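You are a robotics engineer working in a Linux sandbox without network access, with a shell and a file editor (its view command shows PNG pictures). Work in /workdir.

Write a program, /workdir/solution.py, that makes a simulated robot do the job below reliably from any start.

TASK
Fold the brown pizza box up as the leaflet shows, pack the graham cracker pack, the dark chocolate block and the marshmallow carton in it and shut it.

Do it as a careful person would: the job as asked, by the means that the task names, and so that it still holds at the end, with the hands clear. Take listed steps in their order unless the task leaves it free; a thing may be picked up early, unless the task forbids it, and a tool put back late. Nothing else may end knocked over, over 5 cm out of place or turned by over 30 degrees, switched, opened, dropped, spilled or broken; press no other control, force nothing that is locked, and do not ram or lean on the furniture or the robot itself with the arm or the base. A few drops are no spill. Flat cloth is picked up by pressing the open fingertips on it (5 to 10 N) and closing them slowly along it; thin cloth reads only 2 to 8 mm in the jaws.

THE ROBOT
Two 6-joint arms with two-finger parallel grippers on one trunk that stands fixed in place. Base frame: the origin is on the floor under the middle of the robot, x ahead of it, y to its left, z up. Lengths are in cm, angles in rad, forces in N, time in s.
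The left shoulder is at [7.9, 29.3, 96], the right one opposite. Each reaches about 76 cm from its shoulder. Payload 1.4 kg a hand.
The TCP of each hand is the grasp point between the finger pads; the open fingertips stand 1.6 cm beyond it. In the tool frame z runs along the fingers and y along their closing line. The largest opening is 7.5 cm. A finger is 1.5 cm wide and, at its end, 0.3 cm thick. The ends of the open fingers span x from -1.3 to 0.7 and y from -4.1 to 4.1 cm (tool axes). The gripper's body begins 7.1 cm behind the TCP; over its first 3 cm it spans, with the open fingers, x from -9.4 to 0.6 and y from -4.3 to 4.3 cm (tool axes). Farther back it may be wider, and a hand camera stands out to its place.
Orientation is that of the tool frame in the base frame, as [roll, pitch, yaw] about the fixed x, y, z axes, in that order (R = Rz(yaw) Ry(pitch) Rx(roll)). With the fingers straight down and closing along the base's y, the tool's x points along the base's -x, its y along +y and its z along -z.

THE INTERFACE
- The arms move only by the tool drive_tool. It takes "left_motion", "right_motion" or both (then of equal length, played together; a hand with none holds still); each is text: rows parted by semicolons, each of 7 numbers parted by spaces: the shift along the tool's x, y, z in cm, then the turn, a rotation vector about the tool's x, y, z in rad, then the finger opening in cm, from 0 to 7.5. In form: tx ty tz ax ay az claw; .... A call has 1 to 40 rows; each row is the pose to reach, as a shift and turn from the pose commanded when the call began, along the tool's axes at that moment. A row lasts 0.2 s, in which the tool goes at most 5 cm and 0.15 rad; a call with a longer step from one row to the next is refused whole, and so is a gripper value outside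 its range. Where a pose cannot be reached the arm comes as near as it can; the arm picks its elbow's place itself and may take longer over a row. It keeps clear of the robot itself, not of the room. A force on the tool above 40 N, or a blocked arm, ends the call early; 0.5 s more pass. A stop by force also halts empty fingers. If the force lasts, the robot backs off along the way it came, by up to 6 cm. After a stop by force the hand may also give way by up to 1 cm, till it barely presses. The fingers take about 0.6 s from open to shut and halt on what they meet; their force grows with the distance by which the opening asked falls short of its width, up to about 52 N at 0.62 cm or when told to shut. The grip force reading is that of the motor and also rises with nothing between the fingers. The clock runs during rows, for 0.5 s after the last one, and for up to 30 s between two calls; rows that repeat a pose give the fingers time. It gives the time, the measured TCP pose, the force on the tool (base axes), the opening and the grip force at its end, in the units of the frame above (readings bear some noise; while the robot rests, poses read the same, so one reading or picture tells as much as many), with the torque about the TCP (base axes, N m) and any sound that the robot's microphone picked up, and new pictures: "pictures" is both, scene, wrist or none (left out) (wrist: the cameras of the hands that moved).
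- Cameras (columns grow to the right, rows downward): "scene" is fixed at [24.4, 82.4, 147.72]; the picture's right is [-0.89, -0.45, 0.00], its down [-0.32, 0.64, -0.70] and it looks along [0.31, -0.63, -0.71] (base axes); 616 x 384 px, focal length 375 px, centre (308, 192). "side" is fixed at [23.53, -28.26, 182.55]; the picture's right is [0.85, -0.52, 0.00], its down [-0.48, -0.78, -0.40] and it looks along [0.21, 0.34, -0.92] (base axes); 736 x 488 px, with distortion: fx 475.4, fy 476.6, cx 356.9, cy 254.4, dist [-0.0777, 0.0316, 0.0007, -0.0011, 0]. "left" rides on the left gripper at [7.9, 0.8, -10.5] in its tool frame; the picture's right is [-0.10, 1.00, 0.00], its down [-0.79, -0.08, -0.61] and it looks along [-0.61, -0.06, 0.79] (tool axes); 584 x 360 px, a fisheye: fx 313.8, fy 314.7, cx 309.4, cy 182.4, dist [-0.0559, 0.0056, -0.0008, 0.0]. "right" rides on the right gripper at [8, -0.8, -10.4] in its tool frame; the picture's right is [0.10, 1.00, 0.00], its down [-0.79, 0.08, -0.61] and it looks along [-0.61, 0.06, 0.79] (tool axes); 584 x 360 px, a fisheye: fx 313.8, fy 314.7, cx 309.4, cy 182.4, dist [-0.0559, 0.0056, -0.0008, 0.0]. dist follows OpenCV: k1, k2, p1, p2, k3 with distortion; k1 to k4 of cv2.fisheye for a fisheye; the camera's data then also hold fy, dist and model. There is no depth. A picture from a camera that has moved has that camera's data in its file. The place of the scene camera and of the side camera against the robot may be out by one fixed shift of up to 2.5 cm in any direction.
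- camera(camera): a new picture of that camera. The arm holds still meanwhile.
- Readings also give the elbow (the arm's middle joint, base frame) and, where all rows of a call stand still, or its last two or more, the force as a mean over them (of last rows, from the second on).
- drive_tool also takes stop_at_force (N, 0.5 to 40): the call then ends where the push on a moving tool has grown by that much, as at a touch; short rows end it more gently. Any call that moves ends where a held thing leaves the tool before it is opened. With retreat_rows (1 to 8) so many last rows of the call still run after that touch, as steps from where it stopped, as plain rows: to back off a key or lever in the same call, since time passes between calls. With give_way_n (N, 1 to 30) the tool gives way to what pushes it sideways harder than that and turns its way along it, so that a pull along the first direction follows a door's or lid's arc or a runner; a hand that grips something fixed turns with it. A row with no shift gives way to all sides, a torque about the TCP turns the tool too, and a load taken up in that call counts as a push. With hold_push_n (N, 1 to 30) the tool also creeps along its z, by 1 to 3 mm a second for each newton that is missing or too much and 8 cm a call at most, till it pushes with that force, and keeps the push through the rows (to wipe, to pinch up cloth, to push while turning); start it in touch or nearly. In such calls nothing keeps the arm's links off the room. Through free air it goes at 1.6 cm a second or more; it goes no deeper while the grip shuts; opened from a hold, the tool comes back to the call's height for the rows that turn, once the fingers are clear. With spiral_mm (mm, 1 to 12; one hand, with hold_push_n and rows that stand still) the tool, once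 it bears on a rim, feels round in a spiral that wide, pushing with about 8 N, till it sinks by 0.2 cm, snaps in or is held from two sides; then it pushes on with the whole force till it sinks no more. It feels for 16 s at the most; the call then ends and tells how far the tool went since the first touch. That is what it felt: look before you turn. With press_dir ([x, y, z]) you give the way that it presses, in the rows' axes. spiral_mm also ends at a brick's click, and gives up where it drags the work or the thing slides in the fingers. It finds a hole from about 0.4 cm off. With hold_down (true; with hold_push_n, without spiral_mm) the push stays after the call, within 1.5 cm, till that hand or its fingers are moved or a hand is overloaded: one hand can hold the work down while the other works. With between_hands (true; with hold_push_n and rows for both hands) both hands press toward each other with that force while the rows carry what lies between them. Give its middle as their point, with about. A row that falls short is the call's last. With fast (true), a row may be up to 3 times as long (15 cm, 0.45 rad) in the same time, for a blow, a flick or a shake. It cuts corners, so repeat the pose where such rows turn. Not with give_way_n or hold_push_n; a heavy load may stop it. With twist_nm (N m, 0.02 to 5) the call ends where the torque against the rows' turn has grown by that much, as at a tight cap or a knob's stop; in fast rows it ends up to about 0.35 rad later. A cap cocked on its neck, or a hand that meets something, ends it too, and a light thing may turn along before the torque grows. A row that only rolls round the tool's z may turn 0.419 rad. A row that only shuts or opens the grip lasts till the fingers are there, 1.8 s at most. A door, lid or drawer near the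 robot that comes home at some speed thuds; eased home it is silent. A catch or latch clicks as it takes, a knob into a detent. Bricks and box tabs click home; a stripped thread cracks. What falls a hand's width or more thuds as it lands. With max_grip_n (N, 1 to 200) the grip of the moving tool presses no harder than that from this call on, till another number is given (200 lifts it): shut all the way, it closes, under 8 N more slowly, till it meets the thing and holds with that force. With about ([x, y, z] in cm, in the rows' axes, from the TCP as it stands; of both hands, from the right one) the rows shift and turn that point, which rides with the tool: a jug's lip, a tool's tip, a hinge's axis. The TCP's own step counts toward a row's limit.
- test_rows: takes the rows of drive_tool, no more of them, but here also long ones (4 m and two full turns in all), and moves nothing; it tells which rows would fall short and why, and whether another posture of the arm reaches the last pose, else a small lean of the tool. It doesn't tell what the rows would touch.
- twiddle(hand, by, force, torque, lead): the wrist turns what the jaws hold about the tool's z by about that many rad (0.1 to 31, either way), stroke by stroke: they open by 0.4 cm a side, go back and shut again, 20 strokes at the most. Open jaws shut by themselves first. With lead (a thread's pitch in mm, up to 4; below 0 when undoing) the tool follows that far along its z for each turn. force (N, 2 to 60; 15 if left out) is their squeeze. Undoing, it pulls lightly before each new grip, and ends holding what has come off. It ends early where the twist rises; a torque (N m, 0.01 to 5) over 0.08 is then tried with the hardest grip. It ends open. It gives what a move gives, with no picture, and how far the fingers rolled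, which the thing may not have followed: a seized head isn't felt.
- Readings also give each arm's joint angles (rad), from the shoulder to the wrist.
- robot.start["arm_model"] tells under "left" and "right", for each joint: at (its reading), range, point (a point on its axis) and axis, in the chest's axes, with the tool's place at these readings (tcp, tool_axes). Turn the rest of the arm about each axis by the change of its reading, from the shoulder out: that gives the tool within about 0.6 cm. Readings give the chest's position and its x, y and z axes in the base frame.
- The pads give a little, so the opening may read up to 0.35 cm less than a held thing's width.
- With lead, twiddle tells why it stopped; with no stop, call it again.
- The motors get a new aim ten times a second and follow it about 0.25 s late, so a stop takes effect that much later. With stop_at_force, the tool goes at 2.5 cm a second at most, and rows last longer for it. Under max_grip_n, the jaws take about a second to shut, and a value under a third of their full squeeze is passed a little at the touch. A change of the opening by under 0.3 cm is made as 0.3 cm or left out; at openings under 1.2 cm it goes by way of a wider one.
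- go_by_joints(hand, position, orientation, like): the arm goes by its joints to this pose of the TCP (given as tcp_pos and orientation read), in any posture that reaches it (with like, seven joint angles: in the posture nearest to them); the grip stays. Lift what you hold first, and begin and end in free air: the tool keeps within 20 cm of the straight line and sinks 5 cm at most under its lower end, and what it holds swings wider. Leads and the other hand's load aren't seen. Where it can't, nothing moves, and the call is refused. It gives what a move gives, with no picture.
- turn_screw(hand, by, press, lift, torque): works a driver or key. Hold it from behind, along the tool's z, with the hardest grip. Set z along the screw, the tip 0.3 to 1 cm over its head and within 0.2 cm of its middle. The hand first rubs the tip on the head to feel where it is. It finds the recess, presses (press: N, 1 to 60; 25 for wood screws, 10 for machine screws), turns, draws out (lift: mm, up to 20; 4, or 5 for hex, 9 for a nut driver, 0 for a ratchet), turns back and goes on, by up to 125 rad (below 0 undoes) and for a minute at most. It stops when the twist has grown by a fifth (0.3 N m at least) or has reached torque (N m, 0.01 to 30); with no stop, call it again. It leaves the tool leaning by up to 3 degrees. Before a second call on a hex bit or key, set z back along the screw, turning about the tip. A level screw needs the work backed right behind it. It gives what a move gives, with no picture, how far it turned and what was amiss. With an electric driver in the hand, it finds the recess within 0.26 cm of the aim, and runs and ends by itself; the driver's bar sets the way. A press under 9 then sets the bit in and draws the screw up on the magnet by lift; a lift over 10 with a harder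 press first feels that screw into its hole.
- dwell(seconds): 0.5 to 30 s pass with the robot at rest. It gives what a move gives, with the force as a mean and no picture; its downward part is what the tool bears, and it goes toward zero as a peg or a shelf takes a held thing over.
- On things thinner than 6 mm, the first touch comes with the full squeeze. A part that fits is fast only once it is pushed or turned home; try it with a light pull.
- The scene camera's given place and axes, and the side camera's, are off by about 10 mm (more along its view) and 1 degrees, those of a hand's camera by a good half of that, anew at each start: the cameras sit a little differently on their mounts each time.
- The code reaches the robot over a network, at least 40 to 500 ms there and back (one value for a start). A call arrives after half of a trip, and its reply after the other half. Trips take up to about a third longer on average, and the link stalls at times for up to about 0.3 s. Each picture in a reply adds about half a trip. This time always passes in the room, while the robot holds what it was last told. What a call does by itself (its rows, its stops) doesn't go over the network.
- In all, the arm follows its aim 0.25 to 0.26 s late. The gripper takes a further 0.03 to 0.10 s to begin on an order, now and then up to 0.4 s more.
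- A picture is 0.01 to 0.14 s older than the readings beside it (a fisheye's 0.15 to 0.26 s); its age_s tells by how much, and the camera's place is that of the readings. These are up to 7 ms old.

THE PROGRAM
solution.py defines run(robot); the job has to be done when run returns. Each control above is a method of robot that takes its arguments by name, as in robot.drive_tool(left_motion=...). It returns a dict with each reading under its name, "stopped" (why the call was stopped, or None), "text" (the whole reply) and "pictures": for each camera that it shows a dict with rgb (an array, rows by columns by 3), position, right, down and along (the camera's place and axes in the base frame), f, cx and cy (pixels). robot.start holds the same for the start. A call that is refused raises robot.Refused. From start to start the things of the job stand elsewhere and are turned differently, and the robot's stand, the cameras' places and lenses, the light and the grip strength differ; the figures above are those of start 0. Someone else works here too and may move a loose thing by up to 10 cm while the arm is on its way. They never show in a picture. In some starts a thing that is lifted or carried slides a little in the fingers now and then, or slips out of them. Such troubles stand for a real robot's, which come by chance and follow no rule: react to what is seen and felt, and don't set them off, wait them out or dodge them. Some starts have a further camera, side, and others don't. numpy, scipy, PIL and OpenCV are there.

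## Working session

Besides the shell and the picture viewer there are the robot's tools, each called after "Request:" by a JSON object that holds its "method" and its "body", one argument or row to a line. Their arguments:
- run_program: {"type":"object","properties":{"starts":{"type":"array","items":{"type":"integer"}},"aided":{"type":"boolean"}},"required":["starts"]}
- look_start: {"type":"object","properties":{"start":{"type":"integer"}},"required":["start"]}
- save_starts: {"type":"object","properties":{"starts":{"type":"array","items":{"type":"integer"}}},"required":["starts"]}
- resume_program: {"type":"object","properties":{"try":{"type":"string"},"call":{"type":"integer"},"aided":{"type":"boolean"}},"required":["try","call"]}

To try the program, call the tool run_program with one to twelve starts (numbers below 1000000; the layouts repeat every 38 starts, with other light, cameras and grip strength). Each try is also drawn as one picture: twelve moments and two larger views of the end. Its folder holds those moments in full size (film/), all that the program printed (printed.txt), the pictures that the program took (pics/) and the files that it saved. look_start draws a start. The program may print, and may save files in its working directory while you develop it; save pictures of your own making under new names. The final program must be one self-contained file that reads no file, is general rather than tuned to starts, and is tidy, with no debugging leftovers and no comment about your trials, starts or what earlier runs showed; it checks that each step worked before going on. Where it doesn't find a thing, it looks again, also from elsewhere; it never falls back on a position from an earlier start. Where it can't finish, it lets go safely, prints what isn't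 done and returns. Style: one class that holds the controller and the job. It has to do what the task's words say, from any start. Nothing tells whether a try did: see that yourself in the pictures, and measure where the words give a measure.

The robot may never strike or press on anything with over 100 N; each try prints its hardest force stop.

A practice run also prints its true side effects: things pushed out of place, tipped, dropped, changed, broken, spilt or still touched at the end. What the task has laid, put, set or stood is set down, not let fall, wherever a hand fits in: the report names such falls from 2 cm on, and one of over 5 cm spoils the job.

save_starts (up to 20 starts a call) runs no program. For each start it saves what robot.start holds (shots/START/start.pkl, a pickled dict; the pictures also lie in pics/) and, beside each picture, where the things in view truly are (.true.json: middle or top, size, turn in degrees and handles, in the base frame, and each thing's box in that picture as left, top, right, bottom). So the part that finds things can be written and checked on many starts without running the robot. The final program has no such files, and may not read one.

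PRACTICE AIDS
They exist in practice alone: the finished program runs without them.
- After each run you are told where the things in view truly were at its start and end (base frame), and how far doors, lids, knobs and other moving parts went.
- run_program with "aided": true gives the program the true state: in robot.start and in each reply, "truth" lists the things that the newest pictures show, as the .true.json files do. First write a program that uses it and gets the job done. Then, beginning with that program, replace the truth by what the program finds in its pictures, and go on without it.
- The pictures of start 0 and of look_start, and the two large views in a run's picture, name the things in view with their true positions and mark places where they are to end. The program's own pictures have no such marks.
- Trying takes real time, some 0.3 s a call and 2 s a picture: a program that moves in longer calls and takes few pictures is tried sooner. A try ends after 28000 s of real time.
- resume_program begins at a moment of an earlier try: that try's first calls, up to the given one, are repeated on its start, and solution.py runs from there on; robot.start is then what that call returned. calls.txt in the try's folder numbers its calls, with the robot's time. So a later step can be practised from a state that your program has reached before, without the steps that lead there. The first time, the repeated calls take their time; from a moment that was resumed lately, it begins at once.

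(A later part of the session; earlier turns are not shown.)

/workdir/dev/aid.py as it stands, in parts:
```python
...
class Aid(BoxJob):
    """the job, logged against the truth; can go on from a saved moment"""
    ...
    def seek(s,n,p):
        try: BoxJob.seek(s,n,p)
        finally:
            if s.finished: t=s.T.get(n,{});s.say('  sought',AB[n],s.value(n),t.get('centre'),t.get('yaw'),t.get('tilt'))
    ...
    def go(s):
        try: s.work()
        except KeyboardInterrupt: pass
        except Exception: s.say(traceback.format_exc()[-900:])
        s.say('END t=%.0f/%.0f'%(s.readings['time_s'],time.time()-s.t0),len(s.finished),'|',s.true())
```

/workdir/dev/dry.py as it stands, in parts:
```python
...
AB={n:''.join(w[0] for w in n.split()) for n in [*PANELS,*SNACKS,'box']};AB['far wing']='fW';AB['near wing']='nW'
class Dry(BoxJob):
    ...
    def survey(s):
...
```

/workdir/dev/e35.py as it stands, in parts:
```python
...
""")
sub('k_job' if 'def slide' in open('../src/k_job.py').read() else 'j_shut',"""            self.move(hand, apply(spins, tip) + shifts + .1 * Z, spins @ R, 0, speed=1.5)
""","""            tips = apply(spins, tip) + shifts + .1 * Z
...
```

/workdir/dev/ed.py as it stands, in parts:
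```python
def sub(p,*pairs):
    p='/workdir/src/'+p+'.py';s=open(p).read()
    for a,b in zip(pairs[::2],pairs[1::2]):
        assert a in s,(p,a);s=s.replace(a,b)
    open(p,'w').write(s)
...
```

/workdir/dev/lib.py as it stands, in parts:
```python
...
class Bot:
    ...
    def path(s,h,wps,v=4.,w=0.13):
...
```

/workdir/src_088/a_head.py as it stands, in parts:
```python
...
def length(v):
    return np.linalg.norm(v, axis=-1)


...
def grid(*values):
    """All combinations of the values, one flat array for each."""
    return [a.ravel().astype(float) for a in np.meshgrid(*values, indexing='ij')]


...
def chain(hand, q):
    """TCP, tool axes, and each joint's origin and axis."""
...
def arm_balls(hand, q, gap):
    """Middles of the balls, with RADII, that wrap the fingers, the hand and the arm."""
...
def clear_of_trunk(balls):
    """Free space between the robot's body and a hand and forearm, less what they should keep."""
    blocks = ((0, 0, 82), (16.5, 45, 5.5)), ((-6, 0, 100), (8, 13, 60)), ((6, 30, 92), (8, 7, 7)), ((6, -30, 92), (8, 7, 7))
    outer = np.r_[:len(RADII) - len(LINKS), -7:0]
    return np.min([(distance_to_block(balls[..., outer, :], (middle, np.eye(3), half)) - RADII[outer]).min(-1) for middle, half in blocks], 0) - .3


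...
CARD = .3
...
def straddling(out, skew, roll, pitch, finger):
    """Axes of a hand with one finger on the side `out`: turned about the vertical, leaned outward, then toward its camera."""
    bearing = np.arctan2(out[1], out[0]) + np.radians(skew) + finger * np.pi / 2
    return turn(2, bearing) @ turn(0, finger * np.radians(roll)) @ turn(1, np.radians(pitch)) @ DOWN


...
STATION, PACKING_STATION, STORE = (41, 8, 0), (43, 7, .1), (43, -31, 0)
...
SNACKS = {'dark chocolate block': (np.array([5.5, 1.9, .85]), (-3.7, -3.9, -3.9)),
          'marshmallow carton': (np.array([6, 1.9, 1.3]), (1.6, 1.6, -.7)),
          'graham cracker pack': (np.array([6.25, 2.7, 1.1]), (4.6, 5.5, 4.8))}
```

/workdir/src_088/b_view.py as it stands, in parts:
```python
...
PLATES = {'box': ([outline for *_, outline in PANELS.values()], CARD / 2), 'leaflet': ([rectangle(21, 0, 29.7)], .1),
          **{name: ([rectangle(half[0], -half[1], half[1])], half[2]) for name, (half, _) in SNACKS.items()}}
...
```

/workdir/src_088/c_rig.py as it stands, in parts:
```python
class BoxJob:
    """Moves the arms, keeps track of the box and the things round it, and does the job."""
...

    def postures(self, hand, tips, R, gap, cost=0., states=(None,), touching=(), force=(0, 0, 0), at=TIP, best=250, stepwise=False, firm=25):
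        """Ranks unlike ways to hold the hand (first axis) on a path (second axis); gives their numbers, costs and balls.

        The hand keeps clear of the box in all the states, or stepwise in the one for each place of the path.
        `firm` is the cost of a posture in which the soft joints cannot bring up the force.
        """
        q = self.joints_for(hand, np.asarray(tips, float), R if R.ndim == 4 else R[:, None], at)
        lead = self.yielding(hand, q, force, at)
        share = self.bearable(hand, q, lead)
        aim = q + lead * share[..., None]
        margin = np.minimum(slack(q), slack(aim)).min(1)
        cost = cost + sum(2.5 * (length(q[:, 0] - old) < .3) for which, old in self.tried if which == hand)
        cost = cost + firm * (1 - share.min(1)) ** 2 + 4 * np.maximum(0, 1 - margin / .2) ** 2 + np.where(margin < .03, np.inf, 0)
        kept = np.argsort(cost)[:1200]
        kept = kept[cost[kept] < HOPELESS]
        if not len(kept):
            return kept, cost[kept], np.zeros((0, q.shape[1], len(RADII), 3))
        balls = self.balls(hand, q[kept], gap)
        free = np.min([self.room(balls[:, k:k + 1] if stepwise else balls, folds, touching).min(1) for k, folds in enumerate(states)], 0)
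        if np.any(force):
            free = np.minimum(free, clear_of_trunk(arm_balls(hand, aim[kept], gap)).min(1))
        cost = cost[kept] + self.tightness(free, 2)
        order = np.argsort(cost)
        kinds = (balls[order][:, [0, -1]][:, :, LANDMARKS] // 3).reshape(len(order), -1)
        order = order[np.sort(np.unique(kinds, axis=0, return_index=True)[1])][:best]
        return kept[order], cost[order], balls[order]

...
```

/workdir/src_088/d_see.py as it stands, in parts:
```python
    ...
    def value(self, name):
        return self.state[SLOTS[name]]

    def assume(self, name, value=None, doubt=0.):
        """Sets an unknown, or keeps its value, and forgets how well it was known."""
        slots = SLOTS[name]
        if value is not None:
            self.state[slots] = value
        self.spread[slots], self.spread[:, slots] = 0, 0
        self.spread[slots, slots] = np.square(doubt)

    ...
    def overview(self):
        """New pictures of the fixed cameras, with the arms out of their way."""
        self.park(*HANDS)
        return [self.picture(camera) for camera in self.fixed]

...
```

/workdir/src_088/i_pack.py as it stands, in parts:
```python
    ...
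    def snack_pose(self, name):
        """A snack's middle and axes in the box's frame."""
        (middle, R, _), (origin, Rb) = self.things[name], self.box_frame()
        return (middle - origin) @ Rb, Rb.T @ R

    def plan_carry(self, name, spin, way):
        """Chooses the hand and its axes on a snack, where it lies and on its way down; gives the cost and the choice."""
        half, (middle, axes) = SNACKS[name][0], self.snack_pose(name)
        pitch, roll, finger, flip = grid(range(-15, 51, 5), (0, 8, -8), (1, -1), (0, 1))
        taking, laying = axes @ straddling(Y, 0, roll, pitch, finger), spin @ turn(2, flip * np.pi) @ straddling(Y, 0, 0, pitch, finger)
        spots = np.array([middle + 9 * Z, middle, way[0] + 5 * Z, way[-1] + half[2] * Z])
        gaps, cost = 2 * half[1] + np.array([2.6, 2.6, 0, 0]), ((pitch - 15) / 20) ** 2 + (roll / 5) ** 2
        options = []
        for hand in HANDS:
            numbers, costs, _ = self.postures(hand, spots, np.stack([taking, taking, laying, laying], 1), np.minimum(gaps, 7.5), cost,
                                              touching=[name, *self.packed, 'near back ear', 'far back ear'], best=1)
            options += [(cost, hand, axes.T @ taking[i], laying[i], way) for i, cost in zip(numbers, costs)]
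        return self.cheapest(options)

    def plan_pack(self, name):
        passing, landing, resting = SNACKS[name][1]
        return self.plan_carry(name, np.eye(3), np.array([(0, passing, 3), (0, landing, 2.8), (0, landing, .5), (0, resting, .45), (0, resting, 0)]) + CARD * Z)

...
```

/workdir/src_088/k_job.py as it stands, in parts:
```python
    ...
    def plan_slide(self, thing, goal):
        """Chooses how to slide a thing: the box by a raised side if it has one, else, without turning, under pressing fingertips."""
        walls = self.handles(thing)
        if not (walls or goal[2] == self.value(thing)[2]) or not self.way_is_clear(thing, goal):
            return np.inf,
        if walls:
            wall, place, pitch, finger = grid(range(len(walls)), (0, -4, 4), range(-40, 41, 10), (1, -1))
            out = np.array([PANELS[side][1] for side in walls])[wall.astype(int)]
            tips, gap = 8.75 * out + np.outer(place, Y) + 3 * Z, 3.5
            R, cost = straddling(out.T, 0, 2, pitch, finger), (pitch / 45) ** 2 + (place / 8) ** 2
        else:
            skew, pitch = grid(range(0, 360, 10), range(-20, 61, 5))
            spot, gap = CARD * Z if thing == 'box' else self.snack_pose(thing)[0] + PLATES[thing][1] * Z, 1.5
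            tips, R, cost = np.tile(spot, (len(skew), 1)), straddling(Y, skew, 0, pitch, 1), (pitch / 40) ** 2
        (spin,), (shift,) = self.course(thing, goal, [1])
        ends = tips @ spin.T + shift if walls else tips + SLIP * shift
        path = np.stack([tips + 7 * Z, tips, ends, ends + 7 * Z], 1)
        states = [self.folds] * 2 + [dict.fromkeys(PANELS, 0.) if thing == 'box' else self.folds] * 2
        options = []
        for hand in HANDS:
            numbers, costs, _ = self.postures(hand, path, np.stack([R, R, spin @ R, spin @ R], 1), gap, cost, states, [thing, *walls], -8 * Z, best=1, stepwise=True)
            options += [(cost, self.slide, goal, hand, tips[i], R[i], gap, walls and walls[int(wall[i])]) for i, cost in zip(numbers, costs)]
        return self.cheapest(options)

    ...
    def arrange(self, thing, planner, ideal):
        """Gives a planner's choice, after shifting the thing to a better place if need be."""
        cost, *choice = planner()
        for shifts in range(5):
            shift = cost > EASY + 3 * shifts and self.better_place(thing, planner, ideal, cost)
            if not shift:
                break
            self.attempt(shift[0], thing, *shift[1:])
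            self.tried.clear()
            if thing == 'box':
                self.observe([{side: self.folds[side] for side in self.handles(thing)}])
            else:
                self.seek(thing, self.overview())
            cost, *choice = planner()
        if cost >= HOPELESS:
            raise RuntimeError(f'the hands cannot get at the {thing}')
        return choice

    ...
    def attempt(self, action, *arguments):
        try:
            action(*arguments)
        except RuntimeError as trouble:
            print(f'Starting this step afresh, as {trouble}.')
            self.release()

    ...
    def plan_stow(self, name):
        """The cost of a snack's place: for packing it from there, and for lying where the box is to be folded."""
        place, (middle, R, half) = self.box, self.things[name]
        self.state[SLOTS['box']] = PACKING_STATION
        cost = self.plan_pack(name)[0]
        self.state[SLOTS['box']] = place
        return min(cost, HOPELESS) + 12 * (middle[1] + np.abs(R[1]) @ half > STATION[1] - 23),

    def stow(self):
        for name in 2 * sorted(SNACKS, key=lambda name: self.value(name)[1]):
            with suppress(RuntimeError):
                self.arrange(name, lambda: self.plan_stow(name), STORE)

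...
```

View /workdir/view/b.png

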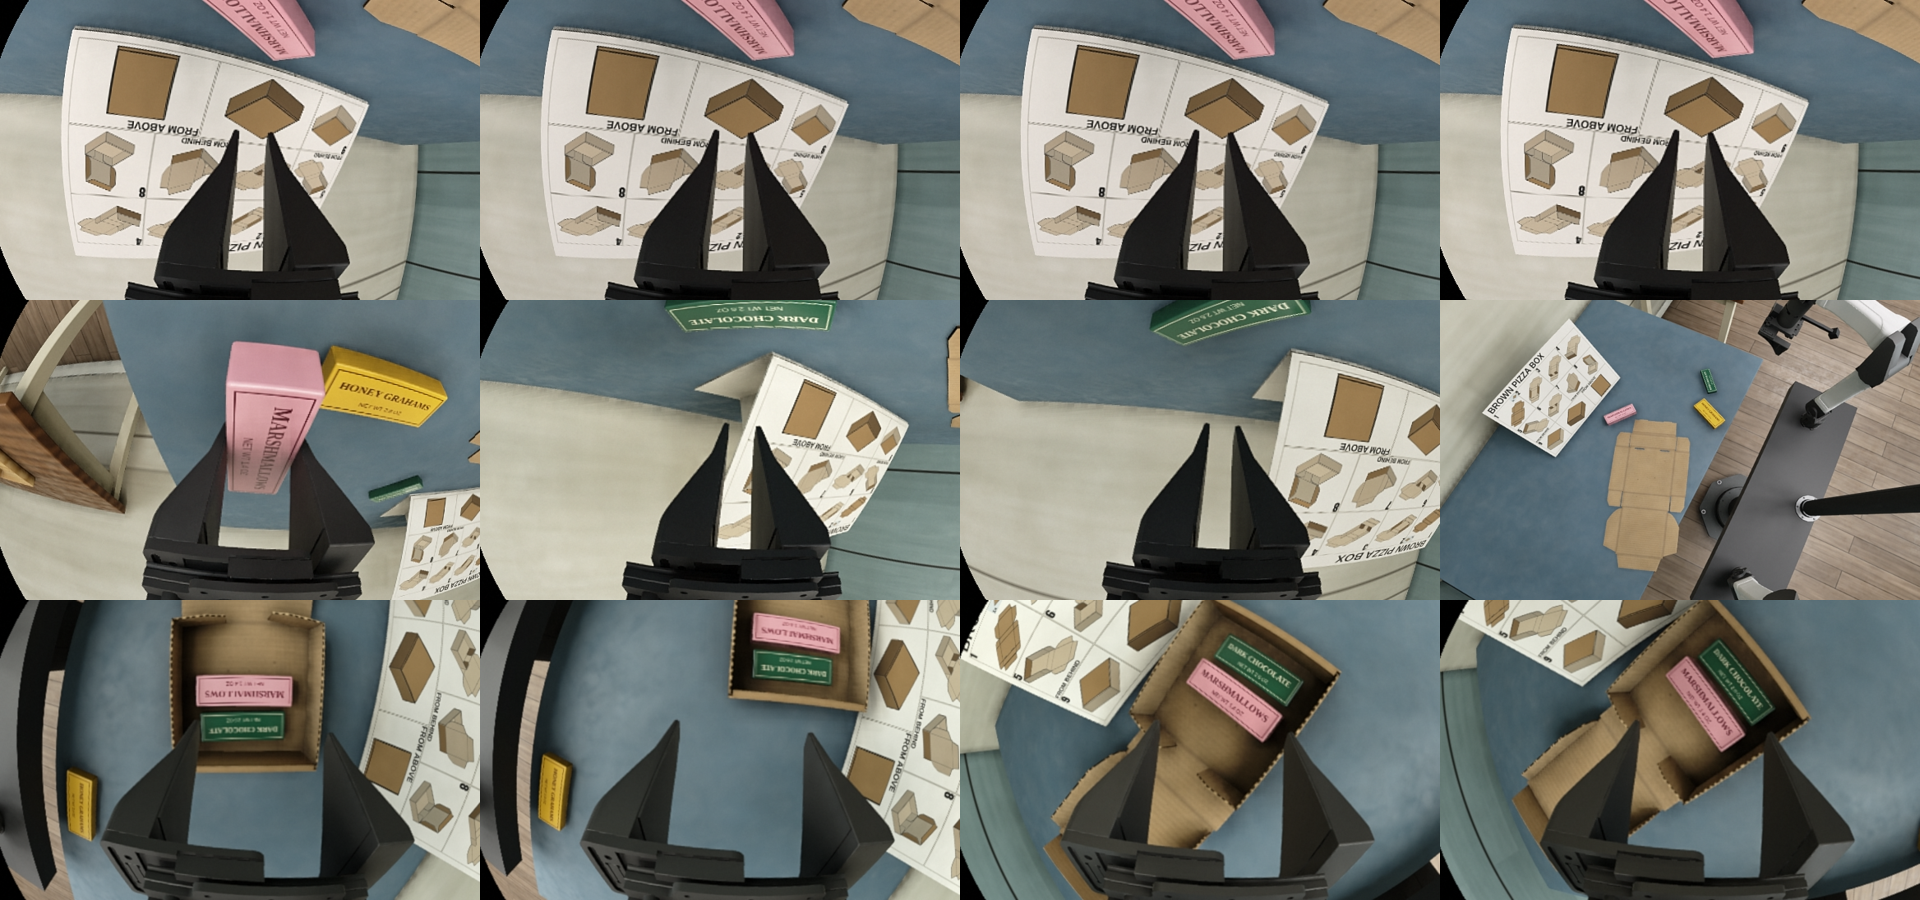

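```bash
cd /workdir/dev; cat > t94.py <<'E'
from dry import *
n=int(sys.argv[1])
class D(Dry):
    def drive(s,h,q,gaps,speed,**k):
        if s.show and sys._getframe(1).f_code.co_name=='move': print('  drive',h,np.round(q[0],2).tolist(),np.round(q[-1],2).tolist(),'tcp',chain(h,q[-1])[0],'z',np.round(chain(h,q[-1])[1][:,2],2).tolist(),'trunk %.1f'%clear_of_trunk(arm_balls(h,q,3)).min())
        Dry.drive(s,h,q,gaps,speed,**k)
    def leading(s,h,q,l): return BoxJob.leading(s,h,q,l)
    def slide(s,t,g,*a): print('slide',t,s.value(t),g);Dry.slide(s,t,g,*a)
    def carry(s,n,*a): print('carry',n,s.value(n));Dry.carry(s,n,*a)
d=D(n);d.show=0;d.survey();d.show=1
print({k:d.value(k) for k in (*SNACKS,'box','leaflet')})
print([(k,d.plan_stow(k)) for k in SNACKS])
if n==37:
    d.assume('box',PACKING_STATION);k='graham cracker pack';c,*ch=d.plan_pack(k);print(c);d.carry(k,*ch)
else: d.stow()
E
export OMP_NUM_THREADS=1; (python3 t94.py 35 > /tmp/35.txt &  python3 t94.py 36 > /tmp/36.txt; python3 t94.py 37 > /tmp/37.txt; wait); cat /tmp/35.txt /tmp/36.txt /tmp/37.txt
```

```text
{'dark chocolate block': array([68.4, -4. , -0.6]), 'marshmallow carton': array([ 56.6, -17.1,   1.2]), 'graham cracker pack': array([ 43.7, -22.3,   1.5]), 'box': array([42.3, 20.1, -0. ]), 'leaflet': array([80.9, 26.1, -1.4])}
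[('dark chocolate block', (np.int64(52),)), ('marshmallow carton', (np.float64(12.357087915731743),)), ('graham cracker pack', (np.float64(0.6968907658129869),))]
carry marshmallow carton [ 56.6 -17.1   1.2]
  drive right [0.19, 0.93, 1.04, 0.9, 1.22, -0.91] [0.19, 1.02, 1.16, 0.7, 1.22, -0.91] tcp [ 56.3 -17.8  76.5] z [0.17, 0.39, -0.91] trunk 30.4
  drive right [0.19, 1.02, 1.16, 0.7, 1.22, -0.91] [0.19, 1.02, 1.16, 0.7, 1.22, -0.91] tcp [ 56.3 -17.8  76.5] z [0.17, 0.39, -0.91] trunk 30.4
  drive right [0.19, 0.93, 1.04, 0.9, 1.22, -0.91] [0.19, 0.93, 1.04, 0.9, 1.22, -0.91] tcp [ 56.3 -17.8  83.5] z [0.17, 0.39, -0.91] trunk 31.3
  drive right [0.16, 0.82, 1.24, 0.79, 1.26, -0.8] [-0.12, 0.32, 2.07, 0.31, 1.52, -0.11] tcp [ 43.3 -34.   83.5] z [0.42, -0.0, -0.91] trunk 11.7
  drive right [-0.12, 0.42, 2.13, 0.16, 1.52, -0.11] [-0.12, 0.51, 2.16, 0.04, 1.52, -0.11] tcp [ 43.3 -34.   76.4] z [0.42, 0.0, -0.91] trunk 11.3
  drive right [-0.12, 0.5, 2.16, 0.05, 1.52, -0.11] [-0.12, 0.5, 2.16, 0.05, 1.52, -0.11] tcp [ 43.3 -34.   76.5] z [0.42, 0.0, -0.91] trunk 11.3
  drive right [-0.12, 0.43, 2.14, 0.14, 1.52, -0.11] [-0.12, 0.28, 2.04, 0.39, 1.52, -0.11] tcp [ 43.3 -34.   85.5] z [0.42, 0.0, -0.91] trunk 11.3
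slide dark chocolate block [68.4 -4.  -0.6] [ 54.  -28.   -0.6]
  drive right [0.44, 1.25, 0.85, 0.19, 1.79, 0.19] [0.44, 1.25, 0.85, 0.19, 1.79, 0.19] tcp [67.2 -4.2 78.3] z [0.76, 0.12, -0.64] trunk 29.2
  drive right [0.44, 1.28, 0.85, 0.16, 1.79, 0.19] [0.44, 1.28, 0.85, 0.16, 1.79, 0.19] tcp [67.2 -4.2 76.9] z [0.76, 0.12, -0.64] trunk 28.8
  drive right [0.44, 1.32, 0.88, 0.28, 1.77, 0.19] [0.44, 1.32, 0.88, 0.28, 1.77, 0.19] tcp [63.2 -5.8 71.2] z [0.63, 0.07, -0.78] trunk 27.9
  drive right [0.43, 1.33, 0.89, 0.32, 1.81, 0.18] [-0.15, 0.61, 2.32, -0.45, 1.41, -0.2] tcp [ 45.2 -33.8  73.2] z [0.62, 0.08, -0.78] trunk 12.0
  drive right [-0.13, 0.58, 2.29, -0.58, 1.35, -0.19] [-0.13, 0.34, 2.25, -0.3, 1.35, -0.19] tcp [ 49.9 -33.   84.3] z [0.76, 0.12, -0.64] trunk 14.5
{'dark chocolate block': array([ 45.9, -34.7,  -0.9]), 'marshmallow carton': array([69.8, -5.2, -2.2]), 'graham cracker pack': array([ 39.4, -21.1,   2.7]), 'box': array([49. , 10.1,  0.4]), 'leaflet': array([91. ,  0.3, -1.7])}
[('dark chocolate block', (np.float64(0.014441921739342526),)), ('marshmallow carton', (np.int64(52),)), ('graham cracker pack', (np.float64(0.6968907658129869),))]
slide marshmallow carton [69.8 -5.2 -2.2] [ 56.  -28.   -2.2]
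  drive right [0.37, 1.19, 1.0, -0.01, 1.58, 0.0] [0.37, 1.19, 1.0, -0.01, 1.58, 0.0] tcp [68.5 -5.7 79.1] z [0.76, 0.29, -0.57] trunk 29.4
  drive right [0.37, 1.22, 1.0, -0.04, 1.58, 0.0] [0.37, 1.22, 1.0, -0.04, 1.58, 0.0] tcp [68.5 -5.7 77.7] z [0.76, 0.29, -0.57] trunk 29.0
  drive right [0.37, 1.27, 1.03, 0.09, 1.57, 0.0] [0.37, 1.27, 1.03, 0.09, 1.57, 0.0] tcp [64.3 -7.3 71.5] z [0.64, 0.24, -0.73] trunk 28.1
  drive right [0.36, 1.27, 1.04, 0.13, 1.6, -0.0] [-0.21, 0.66, 2.24, -0.44, 1.19, -0.35] tcp [ 47.7 -33.9  73.8] z [0.65, 0.25, -0.72] trunk 14.8
  drive right [-0.19, 0.62, 2.21, -0.57, 1.12, -0.35] [-0.19, 0.4, 2.17, -0.31, 1.12, -0.35] tcp [ 52.  -33.   85.1] z [0.76, 0.29, -0.57] trunk 15.7
{'dark chocolate block': array([ 40.6, -22. ,  -2.8]), 'marshmallow carton': array([ 40.9, -37.2,  -2.5]), 'graham cracker pack': array([ 22.1, -27. ,  -1.6]), 'box': array([46.6,  2.2,  0. ]), 'leaflet': array([73. ,  8. , -1.5])}
[('dark chocolate block', (np.float64(0.014441921739342526),)), ('marshmallow carton', (np.float64(0.25804043734943455),)), ('graham cracker pack', (np.float64(5.059996835973853),))]
5.059996835973853
carry graham cracker pack [ 22.1 -27.   -1.6]
  drive right [-0.13, -0.09, 2.53, 0.89, 1.06, -1.68] [-0.13, 0.19, 2.65, 0.49, 1.06, -1.68] tcp [ 22.3 -27.8  76.6] z [-0.1, 0.5, -0.86] trunk 1.2
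  drive right [-0.13, 0.19, 2.65, 0.49, 1.06, -1.68] [-0.13, 0.19, 2.65, 0.49, 1.06, -1.68] tcp [ 22.3 -27.8  76.6] z [-0.1, 0.5, -0.86] trunk 1.2
  drive right [-0.13, -0.09, 2.53, 0.89, 1.06, -1.68] [-0.13, -0.09, 2.53, 0.89, 1.06, -1.68] tcp [ 22.3 -27.8  83.6] z [-0.1, 0.5, -0.86] trunk 2.9
  drive right [0.21, -0.01, 2.43, 0.75, 1.16, -1.15] [0.92, 0.98, 0.97, 0.82, 1.95, 0.75] tcp [41.7 11.5 83.9] z [0.5, 0.05, -0.87] trunk 5.6
  drive right [0.92, 1.02, 1.05, 0.7, 1.95, 0.75] [0.92, 1.07, 1.07, 0.62, 1.95, 0.75] tcp [41.7 11.7 76.8] z [0.5, 0.05, -0.87] trunk 9.1
  drive right [0.92, 1.07, 1.07, 0.62, 1.95, 0.75] [0.92, 1.07, 1.07, 0.62, 1.95, 0.75] tcp [41.7 11.7 76.9] z [0.5, 0.05, -0.87] trunk 9.2
  drive right [0.92, 1.03, 1.04, 0.69, 1.95, 0.75] [0.92, 0.97, 0.9, 0.9, 1.95, 0.75] tcp [41.7 11.7 85.9] z [0.5, 0.05, -0.87] trunk 9.2
```

```bash
cd /workdir/dev; cat > e39.py <<'E'
from ed import *
sub('c_rig.py',"best=250, stepwise=False, firm=25):","best=250, stepwise=False, firm=25, spare=0):",
"`firm` is the cost of a posture in which the soft joints cannot bring up the force.","`firm` is the cost of a posture in which the soft joints cannot bring up the force, `spare` the extra room to leave the robot's body.",
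"""        if np.any(force):
            free = np.minimum(free, clear_of_trunk(arm_balls(hand, aim[kept], gap)).min(1))""",
"""        if np.any(force) or spare:
            free = np.minimum(free, clear_of_trunk(arm_balls(hand, aim[kept], gap)).min(1) - spare)""")
sub('i_pack.py',"'far back ear'], best=1)","'far back ear'], best=1, spare=2)")
sub('k_job.py',"""        else:
            skew, pitch = grid(range(0, 360, 10), range(-20, 61, 5))
            spot, gap = CARD * Z if thing == 'box' else self.snack_pose(thing)[0] + PLATES[thing][1] * Z, 1.5
            tips, R, cost = np.tile(spot, (len(skew), 1)), straddling(Y, skew, 0, pitch, 1), (pitch / 40) ** 2
""","""        elif thing == 'box':
            skew, pitch = grid(range(0, 360, 10), range(-20, 61, 5))
            tips, R, gap, cost = np.tile(CARD * Z, (len(skew), 1)), straddling(Y, skew, 0, pitch, 1), 1.5, (pitch / 40) ** 2
        else:
            (middle, axes), (skew, pitch, roll, place) = self.snack_pose(thing), grid(range(0, 360, 20), (-15, 0, 15, 30), range(-48, 49, 12), (0, -2.5, 2.5))
            tips, R, gap = middle + PLATES[thing][1] * Z + np.outer(place, axes[:, 0]), straddling(Y, skew, roll, pitch, 1), 0
            cost = (pitch / 20) ** 2 + (roll / 30) ** 2 + (place / 3) ** 2
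""",
"-8 * Z, best=1, stepwise=True)","-8 * Z,\n                                              best=1, stepwise=True, spare=2 * (thing in SNACKS))",
"""            self.attempt(shift[0], thing, *shift[1:])
            self.tried.clear()
""","""            before = self.value(thing)
            self.attempt(shift[0], thing, *shift[1:])
""",
"""                self.seek(thing, self.overview())
            cost, *choice = planner()
""","""                self.seek(thing, self.overview())
            if thing == 'box' or length(self.value(thing) - before) > 2:
                self.tried.clear()
            cost, *choice = planner()
""")
E
python3 e39.py; cd ..; bash dev/build.sh; grep -n -A10 "^def straddling\|^def lowest" src/a_head.py;grep -n -A3 "def value" src/*.py; cd dev; sed -i 's/^if n==37:/if n==99:/' t94.py; sed -i "s/'trunk %.1f'/'cam %.1f'%(chain(h,q[-1])[0]+chain(h,q[-1])[1]@[8,0,-10.4])[2],'trunk %.1f'/" t94.py; export OMP_NUM_THREADS=1; (timeout 60 python3 t94.py 35 > /tmp/35.txt 2>&1 & timeout 60 python3 t94.py 36 > /tmp/36.txt 2>&1 & timeout 60 python3 t94.py 37 > /tmp/37.txt 2>&1; wait); grep -h -A6 -E "^slide|^\[|Trace|Error" /tmp/35.txt /tmp/36.txt /tmp/37.txt; cd ..; for s in runs/089_*; do stat -c '%y %n' $s/pics/000_left.png $s/film.png | cut -c12-19,36-; done; cat dev/aid.py | head -30
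```

```text
285:def straddling(out, skew, roll, pitch, finger):
286-    """Axes of a hand with one finger on the side `out`: turned about the vertical, leaned outward, then toward its camera."""
287-    bearing = np.arctan2(out[1], out[0]) + np.radians(skew) + finger * np.pi / 2
288-    return turn(2, bearing) @ turn(0, finger * np.radians(roll)) @ turn(1, np.radians(pitch)) @ DOWN
289-
290-
291:def lowest(R, gap=0, finger=0):
292-    """How far the lowest corner of the shut fingertips, or of one finger, lies under their middle."""
293-    return -(finger_rims(gap, finger, np.zeros(1)) @ R[2]).min()
294-
295-
296-def poor_catch(R, out):
297-    """A cost for a finger's pad that would ride over a flat edge, or hang over it, rather than catch it."""
298-    rims = np.array([(x, 0, -depth) for depth in (0, 4.) for x in finger_section(depth)[:2]]) @ np.swapaxes(R, -1, -2)
299-    lead, height = -(rims @ out), rims[..., 2]
300-    low = height[:, :2].argmin(1)
301-    rows = np.arange(len(R))
src/d_see.py:4:    def value(self, name):
src/d_see.py-5-        return self.state[SLOTS[name]]
src/d_see.py-6-
src/d_see.py-7-    def assume(self, name, value=None, doubt=0.):
[('dark chocolate block', (np.int64(52),)), ('marshmallow carton', (np.float64(12.357087915731743),)), ('graham cracker pack', (np.float64(0.6968907658129869),))]
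carry marshmallow carton [ 56.6 -17.1   1.2]
  drive right [0.19, 0.93, 1.04, 0.9, 1.22, -0.91] [0.19, 1.02, 1.16, 0.7, 1.22, -0.91] tcp [ 56.3 -17.8  76.5] z [0.17, 0.39, -0.91] cam 82.6 trunk 30.4
  drive right [0.19, 1.02, 1.16, 0.7, 1.22, -0.91] [0.19, 1.02, 1.16, 0.7, 1.22, -0.91] tcp [ 56.3 -17.8  76.5] z [0.17, 0.39, -0.91] cam 82.6 trunk 30.4
  drive right [0.19, 0.93, 1.04, 0.9, 1.22, -0.91] [0.19, 0.93, 1.04, 0.9, 1.22, -0.91] tcp [ 56.3 -17.8  83.5] z [0.17, 0.39, -0.91] cam 89.6 trunk 31.3
  drive right [0.16, 0.82, 1.24, 0.79, 1.26, -0.8] [-0.12, 0.32, 2.07, 0.31, 1.52, -0.11] tcp [ 43.3 -34.   83.5] z [0.42, -0.0, -0.91] cam 89.6 trunk 11.7
  drive right [-0.12, 0.42, 2.13, 0.16, 1.52, -0.11] [-0.12, 0.51, 2.16, 0.04, 1.52, -0.11] tcp [ 43.3 -34.   76.4] z [0.42, 0.0, -0.91] cam 82.5 trunk 11.3
--
slide dark chocolate block [68.4 -4.  -0.6] [ 54.  -28.   -0.6]
  drive right [0.44, 1.25, 0.85, 0.19, 1.79, 0.19] [0.44, 1.25, 0.85, 0.19, 1.79, 0.19] tcp [67.2 -4.2 78.3] z [0.76, 0.12, -0.64] cam 78.8 trunk 29.2
  drive right [0.44, 1.28, 0.85, 0.16, 1.79, 0.19] [0.44, 1.28, 0.85, 0.16, 1.79, 0.19] tcp [67.2 -4.2 76.9] z [0.76, 0.12, -0.64] cam 77.4 trunk 28.8
  drive right [0.44, 1.32, 0.88, 0.28, 1.77, 0.19] [0.44, 1.32, 0.88, 0.28, 1.77, 0.19] tcp [63.2 -5.8 71.2] z [0.63, 0.07, -0.78] cam 74.3 trunk 27.9
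  drive right [0.43, 1.33, 0.89, 0.32, 1.81, 0.18] [-0.15, 0.61, 2.32, -0.45, 1.41, -0.2] tcp [ 45.2 -33.8  73.2] z [0.62, 0.08, -0.78] cam 76.4 trunk 12.0
  drive right [-0.13, 0.58, 2.29, -0.58, 1.35, -0.19] [-0.13, 0.34, 2.25, -0.3, 1.35, -0.19] tcp [ 49.9 -33.   84.3] z [0.76, 0.12, -0.64] cam 84.8 trunk 14.5
--
[('dark chocolate block', (np.float64(0.014441921739342526),)), ('marshmallow carton', (np.int64(52),)), ('graham cracker pack', (np.float64(0.6968907658129869),))]
slide marshmallow carton [69.8 -5.2 -2.2] [ 56.  -28.   -2.2]
  drive right [0.37, 1.19, 1.0, -0.01, 1.58, 0.0] [0.37, 1.19, 1.0, -0.01, 1.58, 0.0] tcp [68.5 -5.7 79.1] z [0.76, 0.29, -0.57] cam 78.5 trunk 29.4
  drive right [0.37, 1.22, 1.0, -0.04, 1.58, 0.0] [0.37, 1.22, 1.0, -0.04, 1.58, 0.0] tcp [68.5 -5.7 77.7] z [0.76, 0.29, -0.57] cam 77.1 trunk 29.0
  drive right [0.37, 1.27, 1.03, 0.09, 1.57, 0.0] [0.37, 1.27, 1.03, 0.09, 1.57, 0.0] tcp [64.3 -7.3 71.5] z [0.64, 0.24, -0.73] cam 73.7 trunk 28.1
  drive right [0.36, 1.27, 1.04, 0.13, 1.6, -0.0] [-0.21, 0.66, 2.24, -0.44, 1.19, -0.35] tcp [ 47.7 -33.9  73.8] z [0.65, 0.25, -0.72] cam 75.7 trunk 14.8
  drive right [-0.19, 0.62, 2.21, -0.57, 1.12, -0.35] [-0.19, 0.4, 2.17, -0.31, 1.12, -0.35] tcp [ 52.  -33.   85.1] z [0.76, 0.29, -0.57] cam 84.5 trunk 15.7
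--
[('dark chocolate block', (np.float64(0.014441921739342526),)), ('marshmallow carton', (np.float64(0.25804043734943455),)), ('graham cracker pack', (np.float64(5.059996835973853),))]
00:00:00 runs/089_start231/pics/000_left.png
00:00:00 runs/089_start231/film.png
00:00:00 runs/089_start232/pics/000_left.png
00:00:00 runs/089_start232/film.png
00:00:00 runs/089_start245/pics/000_left.png
00:00:00 runs/089_start245/film.png
00:00:00 runs/089_start250/pics/000_left.png
00:00:00 runs/089_start250/film.png
00:00:00 runs/089_start252/pics/000_left.png
00:00:00 runs/089_start252/film.png
00:00:00 runs/089_start256/pics/000_left.png
00:00:00 runs/089_start256/film.png
00:00:00 runs/089_start260/pics/000_left.png
00:00:00 runs/089_start260/film.png
00:00:00 runs/089_start263/pics/000_left.png
00:00:00 runs/089_start263/film.png
00:00:00 runs/089_start264/pics/000_left.png
00:00:00 runs/089_start264/film.png
00:00:00 runs/089_start265/pics/000_left.png
00:00:00 runs/089_start265/film.png
import sys,os,pickle,re,time,traceback,importlib
for k in('OMP_NUM_THREADS','OPENBLAS_NUM_THREADS'): os.environ[k]='1'
from full import *
np.set_printoptions(precision=1,suppress=True,linewidth=200)
TN={n:'brown pizza box '+n.replace('near','left').replace('far','right').replace('wing','lid wing') for n in PANELS}
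AB={n:''.join(w[0] for w in n.split()) for n in [*PANELS,*SNACKS,'box','leaflet']};AB['far wing']='fW';AB['near wing']='nW'
class Aid(BoxJob):
    """the job, logged against the truth; can go on from a saved moment"""
    KEEP=('robot','saved','log','mv','until')
    def __init__(s,robot,run=None,n0=0,until=None,blind=False):
        s.log=open('log.txt','w',buffering=1);s.mv=open('moves.txt','w',buffering=1);s.saved={};s.until=until;s.robot=robot
        if run:
            s.__dict__.update(pickle.load(open('/workdir/runs/%s/state%d.pkl'%(run,n0),'rb')))
            s.cameras={h:{**c,'table':np.zeros(c['shape'],bool)} for h,c in s.cameras.items()}
        else:
            s.nc=0;s.T={};s.TT={};s.take(robot.start)
            if blind: robot.start['pictures'].pop('side',0);s.say('NO SIDE CAMERA')
            BoxJob.__init__(s,robot)
        s.t0=time.time()
    def say(s,*a): print('#%d'%s.nc,*a,file=s.log);print('#%d'%s.nc,*a,file=s.mv)
    def take(s,r):
        for t in (r.get('truth') or []): s.T[t['name']]=t;s.TT[t['name']]=s.nc
    def call(s,control,**a):
        try: r=BoxJob.call(s,control,**a)
        finally: s.nc+=1
        for ln in r['text'].split('\n'):
            if not re.match(r'(time_s|(left|right)_(tcp|ori|wrist|moment|finger|gripper|joint|elbow)|chest|(left|right) joints allow|truth|taken|stops so far|(left|right)_mean)',ln) and ln.strip(): s.say('  >>',ln[:200])
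        s.take(r);return r
    def save(s):
        d={k:v for k,v in s.__dict__.items() if k not in s.KEEP}Traceback (most recent call last):
  File "/workdir/dev/e39.py", line 2, in <module>
    sub('c_rig.py',"best=250, stepwise=False, firm=25):","best=250, stepwise=False, firm=25, spare=0):",
    ~~~^^^^^^^^^^^^^^^^^^^^^^^^^^^^^^^^^^^^^^^^^^^^^^^^^^^^^^^^^^^^^^^^^^^^^^^^^^^^^^^^^^^^^^^^^^^^^^^^^
    "`firm` is the cost of a posture in which the soft joints cannot bring up the force.","`firm` is the cost of a posture in which the soft joints cannot bring up the force, `spare` the extra room to leave the robot's body.",
    ^^^^^^^^^^^^^^^^^^^^^^^^^^^^^^^^^^^^^^^^^^^^^^^^^^^^^^^^^^^^^^^^^^^^^^^^^^^^^^^^^^^^^^^^^^^^^^^^^^^^^^^^^^^^^^^^^^^^^^^^^^^^^^^^^^^^^^^^^^^^^^^^^^^^^^^^^^^^^^^^^^^^^^^^^^^^^^^^^^^^^^^^^^^^^^^^^^^^^^^^^^^^^^^^^^^^^^^^^^^^^^
    ...<2 lines>...
    """        if np.any(force) or spare:
    ^^^^^^^^^^^^^^^^^^^^^^^^^^^^^^^^^^^^^
                free = np.minimum(free, clear_of_trunk(arm_balls(hand, aim[kept], gap)).min(1) - spare)""")
                ^^^^^^^^^^^^^^^^^^^^^^^^^^^^^^^^^^^^^^^^^^^^^^^^^^^^^^^^^^^^^^^^^^^^^^^^^^^^^^^^^^^^^^^^^^^
  File "/workdir/dev/ed.py", line 2, in sub
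    p='/workdir/src/'+p+'.py';s=open(p).read()
                                ~~~~^^^
FileNotFoundError: [Errno 2] No such file or directory: '/workdir/src/c_rig.py.py'
```

```bash
cd /workdir/dev; sed -i "s/sub('\([a-z_]*\)\.py'/sub('\1'/" e39.py; python3 e39.py && cd .. && bash dev/build.sh; cd /workdir/dev; export OMP_NUM_THREADS=1; (timeout 90 python3 t94.py 35 > /tmp/35.txt 2>&1 & timeout 90 python3 t94.py 36 > /tmp/36.txt 2>&1 & timeout 90 python3 t94.py 37 > /tmp/37.txt 2>&1; wait); grep -h -A5 -E "^slide|Trace|Error" /tmp/35.txt /tmp/36.txt /tmp/37.txt; grep -h -E "^\[|^carry" /tmp/3[567].txt; sed -n 30,100p aid.py; grep -n "^SLOTS" ../src/a_head.py
```

```text
slide dark chocolate block [68.4 -4.  -0.6] [ 54.  -28.   -0.6]
  drive right [0.34, 1.21, 1.06, 0.04, 1.7, 1.69] [0.34, 1.21, 1.06, 0.04, 1.7, 1.69] tcp [69.2 -5.6 78. ] z [0.73, 0.12, -0.67] cam 85.0 trunk 28.9
  drive right [0.34, 1.25, 1.05, 0.02, 1.7, 1.69] [0.34, 1.25, 1.05, 0.02, 1.7, 1.69] tcp [69.2 -5.6 76.6] z [0.73, 0.12, -0.67] cam 83.6 trunk 28.7
  drive right [0.34, 1.29, 1.09, 0.15, 1.71, 1.67] [0.34, 1.29, 1.09, 0.15, 1.71, 1.67] tcp [64.9 -7.3 70. ] z [0.58, 0.05, -0.81] cam 77.9 trunk 27.7
  drive right [0.32, 1.3, 1.09, 0.19, 1.74, 1.67] [-0.31, 0.76, 2.22, -0.44, 1.32, 1.23] tcp [ 48.2 -35.2  72.7] z [0.6, 0.07, -0.8] cam 81.0 trunk 14.3
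  drive right [-0.3, 0.72, 2.19, -0.55, 1.24, 1.25] [-0.3, 0.48, 2.18, -0.31, 1.24, 1.25] tcp [ 52.  -34.4  84. ] z [0.73, 0.12, -0.67] cam 91.0 trunk 15.3
--
slide marshmallow carton [69.8 -5.2 -2.2] [ 56.  -28.   -2.2]
  drive right [0.34, 1.17, 1.1, 0.04, 1.68, 1.67] [0.34, 1.17, 1.1, 0.04, 1.68, 1.67] tcp [68.6 -5.4 78.9] z [0.73, 0.14, -0.67] cam 85.9 trunk 28.8
  drive right [0.34, 1.2, 1.1, 0.01, 1.68, 1.67] [0.34, 1.2, 1.1, 0.01, 1.68, 1.67] tcp [68.6 -5.4 77.5] z [0.73, 0.14, -0.67] cam 84.5 trunk 28.5
  drive right [0.34, 1.25, 1.13, 0.14, 1.69, 1.65] [0.34, 1.25, 1.13, 0.14, 1.69, 1.65] tcp [64.3 -7.1 70.9] z [0.58, 0.08, -0.81] cam 78.9 trunk 27.6
  drive right [0.32, 1.25, 1.14, 0.18, 1.72, 1.64] [-0.28, 0.73, 2.22, -0.41, 1.32, 1.23] tcp [ 48.3 -33.6  73.5] z [0.6, 0.09, -0.8] cam 81.8 trunk 14.8
  drive right [-0.26, 0.69, 2.2, -0.53, 1.24, 1.25] [-0.26, 0.45, 2.18, -0.27, 1.24, 1.25] tcp [ 52.1 -32.7  84.9] z [0.73, 0.14, -0.67] cam 91.9 trunk 15.6
--
slide graham cracker pack [ 22.1 -27.   -1.6] [ 30.  -31.   -1.6]
  drive right [-0.02, 0.17, 2.54, 0.64, 1.62, 1.34] [-0.02, 0.17, 2.54, 0.64, 1.62, 1.34] tcp [ 22.4 -26.9  78.8] z [-0.2, -0.04, -0.98] cam 89.0 trunk 3.1
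  drive right [-0.02, 0.23, 2.55, 0.57, 1.62, 1.34] [-0.02, 0.23, 2.55, 0.57, 1.62, 1.34] tcp [ 22.4 -26.9  77.4] z [-0.2, -0.04, -0.98] cam 87.6 trunk 3.1
  drive right [-0.02, 0.22, 2.56, 0.55, 1.64, 1.35] [-0.02, 0.22, 2.56, 0.55, 1.64, 1.35] tcp [ 22.9 -27.3  77.3] z [-0.18, -0.07, -0.98] cam 87.3 trunk 3.4
  drive right [-0.03, 0.22, 2.54, 0.49, 1.66, 1.36] [-0.18, 0.5, 2.11, 0.63, 1.68, 1.21] tcp [ 34.3 -32.7  76.9] z [-0.11, -0.09, -0.99] cam 86.7 trunk 4.9
  drive right [-0.17, 0.49, 2.12, 0.73, 1.65, 1.2] [-0.17, 0.32, 2.02, 1.0, 1.65, 1.2] tcp [ 31.9 -31.7  84.8] z [-0.2, -0.04, -0.98] cam 95.0 trunk 12.6
[('dark chocolate block', (np.int64(52),)), ('marshmallow carton', (np.float64(12.357087915731743),)), ('graham cracker pack', (np.float64(0.6968907658129869),))]
carry marshmallow carton [ 56.6 -17.1   1.2]
[('dark chocolate block', (np.float64(0.014441921739342526),)), ('marshmallow carton', (np.int64(52),)), ('graham cracker pack', (np.float64(0.6968907658129869),))]
[('dark chocolate block', (np.float64(0.014441921739342526),)), ('marshmallow carton', (np.float64(0.25804043734943455),)), ('graham cracker pack', (np.float64(34.390542651384536),))]
        d={k:v for k,v in s.__dict__.items() if k not in s.KEEP}
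        d['cameras']={h:{**{k:v for k,v in c.items() if np.ndim(v) <2 or k=='pose'},'shape':c['table'].shape} if 0 else {**{k:v for k,v in c.items() if not(isinstance(v,np.ndarray) and v.size>100)},'shape':c['table'].shape} for h,c in s.cameras.items()}
        d['readings']={k:v for k,v in s.readings.items() if k not in('pictures','truth')}
        pickle.dump(d,open('state%d.pkl'%s.nc,'wb'))
    def true(s):
        t=s.T.get('brown pizza box')
        if not t: return ''
        return '%.1f %.1f y%.0f t%.0f '%(*t['centre'][:2],t['yaw'],t['tilt'])+' '.join(f"{AB[n]}={s.T[TN[n]]['now']:.0f}" for n in PANELS if TN[n] in s.T and abs(s.T[TN[n]]['now'])>.5)
    def errs(s):
        t=s.T.get('brown pizza box')
        if not t: return 'est %s '%s.box+' '.join('%s=%.0f'%(AB[n],a) for n,a in s.folds.items() if a)
        o='e[%.1f %.1f %.1f]'%(*(s.box[:2]-t['centre'][:2]),np.degrees(s.box[2])-t['yaw'])
        o+=''.join(' %s%+.0f'%(AB[n],s.folds[n]-s.T[TN[n]]['now']) for n in PANELS if TN[n] in s.T and abs(s.folds[n]-s.T[TN[n]]['now'])>3)
        for n in SNACKS:
            if n in s.found and n in s.T:
                e=s.value(n)[:2]-s.T[n]['centre'][:2]-(s.box[:2]-t['centre'][:2]);a=(np.degrees(s.value(n)[2])-s.T[n]['yaw']+90)%180-90
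                if length(e)>.8 or abs(a)>5: o+=' %s%s%.0f'%(AB[n],e,a)
        return o
    def drive(s,h,q,*a,**k):
        try: BoxJob.drive(s,h,q,*a,**k)
        finally:
            f=sys._getframe(1)
            while f.f_code.co_name in('move','press','pinch','touch'): f=f.f_back
            at=sys._getframe(1).f_locals.get('at',TIP);at=np.reshape(at,(-1,3))[-1];want=sys._getframe(1).f_locals.get('tips')
            if f.f_code.co_name!='travel': print('#%d'%s.nc,h[0],f.f_code.co_name,'' if want is None else np.reshape(want,(-1,3))[-1],'at',s.tip(h,at)[0],'F',*np.round(s.readings[h+'_wrist_force']).astype(int),'g%.2f'%s.readings[h+'_finger_gap'],s.lag(h),'|',s.true(),file=s.mv)
    def lag(s,h):
        if h not in s.aim: return ''
        p,R=s.read_pose(h);d=length(p-s.aim[h][0]);return 'L%.0f/%.2f'%(d,length(rotvec(R.T@s.aim[h][1]))) if d>7 else ''
    def picture(s,c):
        p=BoxJob.picture(s,c);p['nc']=s.nc;print(s.nc,c,*p.get('joints',[]),file=open('taken.txt','a'));return p
    def hover(s,h,*a,**k):
        b=s.box
        try: BoxJob.hover(s,h,*a,**k)
        finally: print('#%d'%s.nc,h[0],'glance',s.lastfit,(s.box-b)*[1,1,57],s.errs(),file=s.mv)
    def fit(s,p,t,*a):
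        s.lastfit=BoxJob.fit(s,p,t,*a);s.__dict__.setdefault('fits',[]).append(int(s.lastfit));return s.lastfit
    def observe(s,*a):
        s.fits=[]
        try: BoxJob.observe(s,*a)
        finally: s.say('  seen',s.errs(),s.fits if len(s.fits)>12 or min(s.fits,default=0)<0 else '','|',s.true());s.save()
    def survey(s):
        s.fits=[]
        try: BoxJob.survey(s)
        finally: s.say('survey',s.errs(),'z%.2f'%s.table,s.fits[20:28],s.fits[44:],'|',s.true());s.save()
    def seek(s,n,p):
        try: BoxJob.seek(s,n,p)
        finally:
            if s.finished: t=s.T.get(n,{});s.say('  sought',AB[n],s.value(n),t.get('centre'),t.get('yaw'),t.get('tilt'))
    def locate(s,*N):
        s.fits=[]
        try: BoxJob.locate(s,*N);s.say('  located',*['%s%s%s t%s'%(AB[n],'' if n in s.packed else ' OUT',s.snack_pose(n)[0],s.T.get(n,{}).get('tilt')) for n in N],s.errs(),s.fits)
        finally: s.save()
    def arrange(s,t,planner,ideal):
        def p():
            r=planner();s.cost=r[0];return r
        return BoxJob.arrange(s,t,p,ideal)
    def attempt(s,action,*a):
        if s.until and s.until in action.__name__+' '+a[0]: raise KeyboardInterrupt
        s.say('%s %s'%(action.__name__,AB[a[0]]),*([a[1],a[2]] if action.__name__=='slide' else ['c%.0f'%getattr(s,'cost',0),a[1][0]]),'t=%.0f/%.0f'%(s.readings['time_s'],time.time()-s.t0))
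        def run(*a):
            try: action(*a)
            except RuntimeError as e: s.say('  TROUBLE',e,[f.name+':%d'%f.lineno for f in traceback.extract_tb(e.__traceback__)[1:4]],'|',s.true());raise
        BoxJob.attempt(s,run,*a)
    def go(s):
        try: s.work()
        except KeyboardInterrupt: pass
        except Exception: s.say(traceback.format_exc()[-900:])
        s.say('END t=%.0f/%.0f'%(s.readings['time_s'],time.time()-s.t0),len(s.finished),'|',s.true())
```

```bash
cd /workdir; cp solution.py dev/solution_089.py; cat > dev/t95.py <<'E'
from dry import *
for n in map(int,sys.argv[1:]):
    t0=time.time();d=Dry(n);d.survey();d.stow();print(n,'%.0fs'%(time.time()-t0),*d.out,['%.0f'%d.plan_stow(k)[0] for k in SNACKS],flush=True)
E
(export OMP_NUM_THREADS=1; cd dev; nohup python3 t95.py $(seq 0 37) > /tmp/stow.txt 2>&1 &)
cat > solution.py <<'E'
import sys;sys.path.insert(0,'/workdir/dev')
from aid import *
class T(Aid):
    def chores(s): return Aid.chores(s)[:2]
    def drive(s,h,q,*a,**k):
        try: Aid.drive(s,h,q,*a,**k)
        finally: print('    ',{AB[n]:(s.T[n]['centre'],s.T[n]['yaw']) for n in SNACKS if n in s.T},file=s.mv) if s.finished else 0
def run(robot): T(robot).go()
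E
```

```text
(no output)
```

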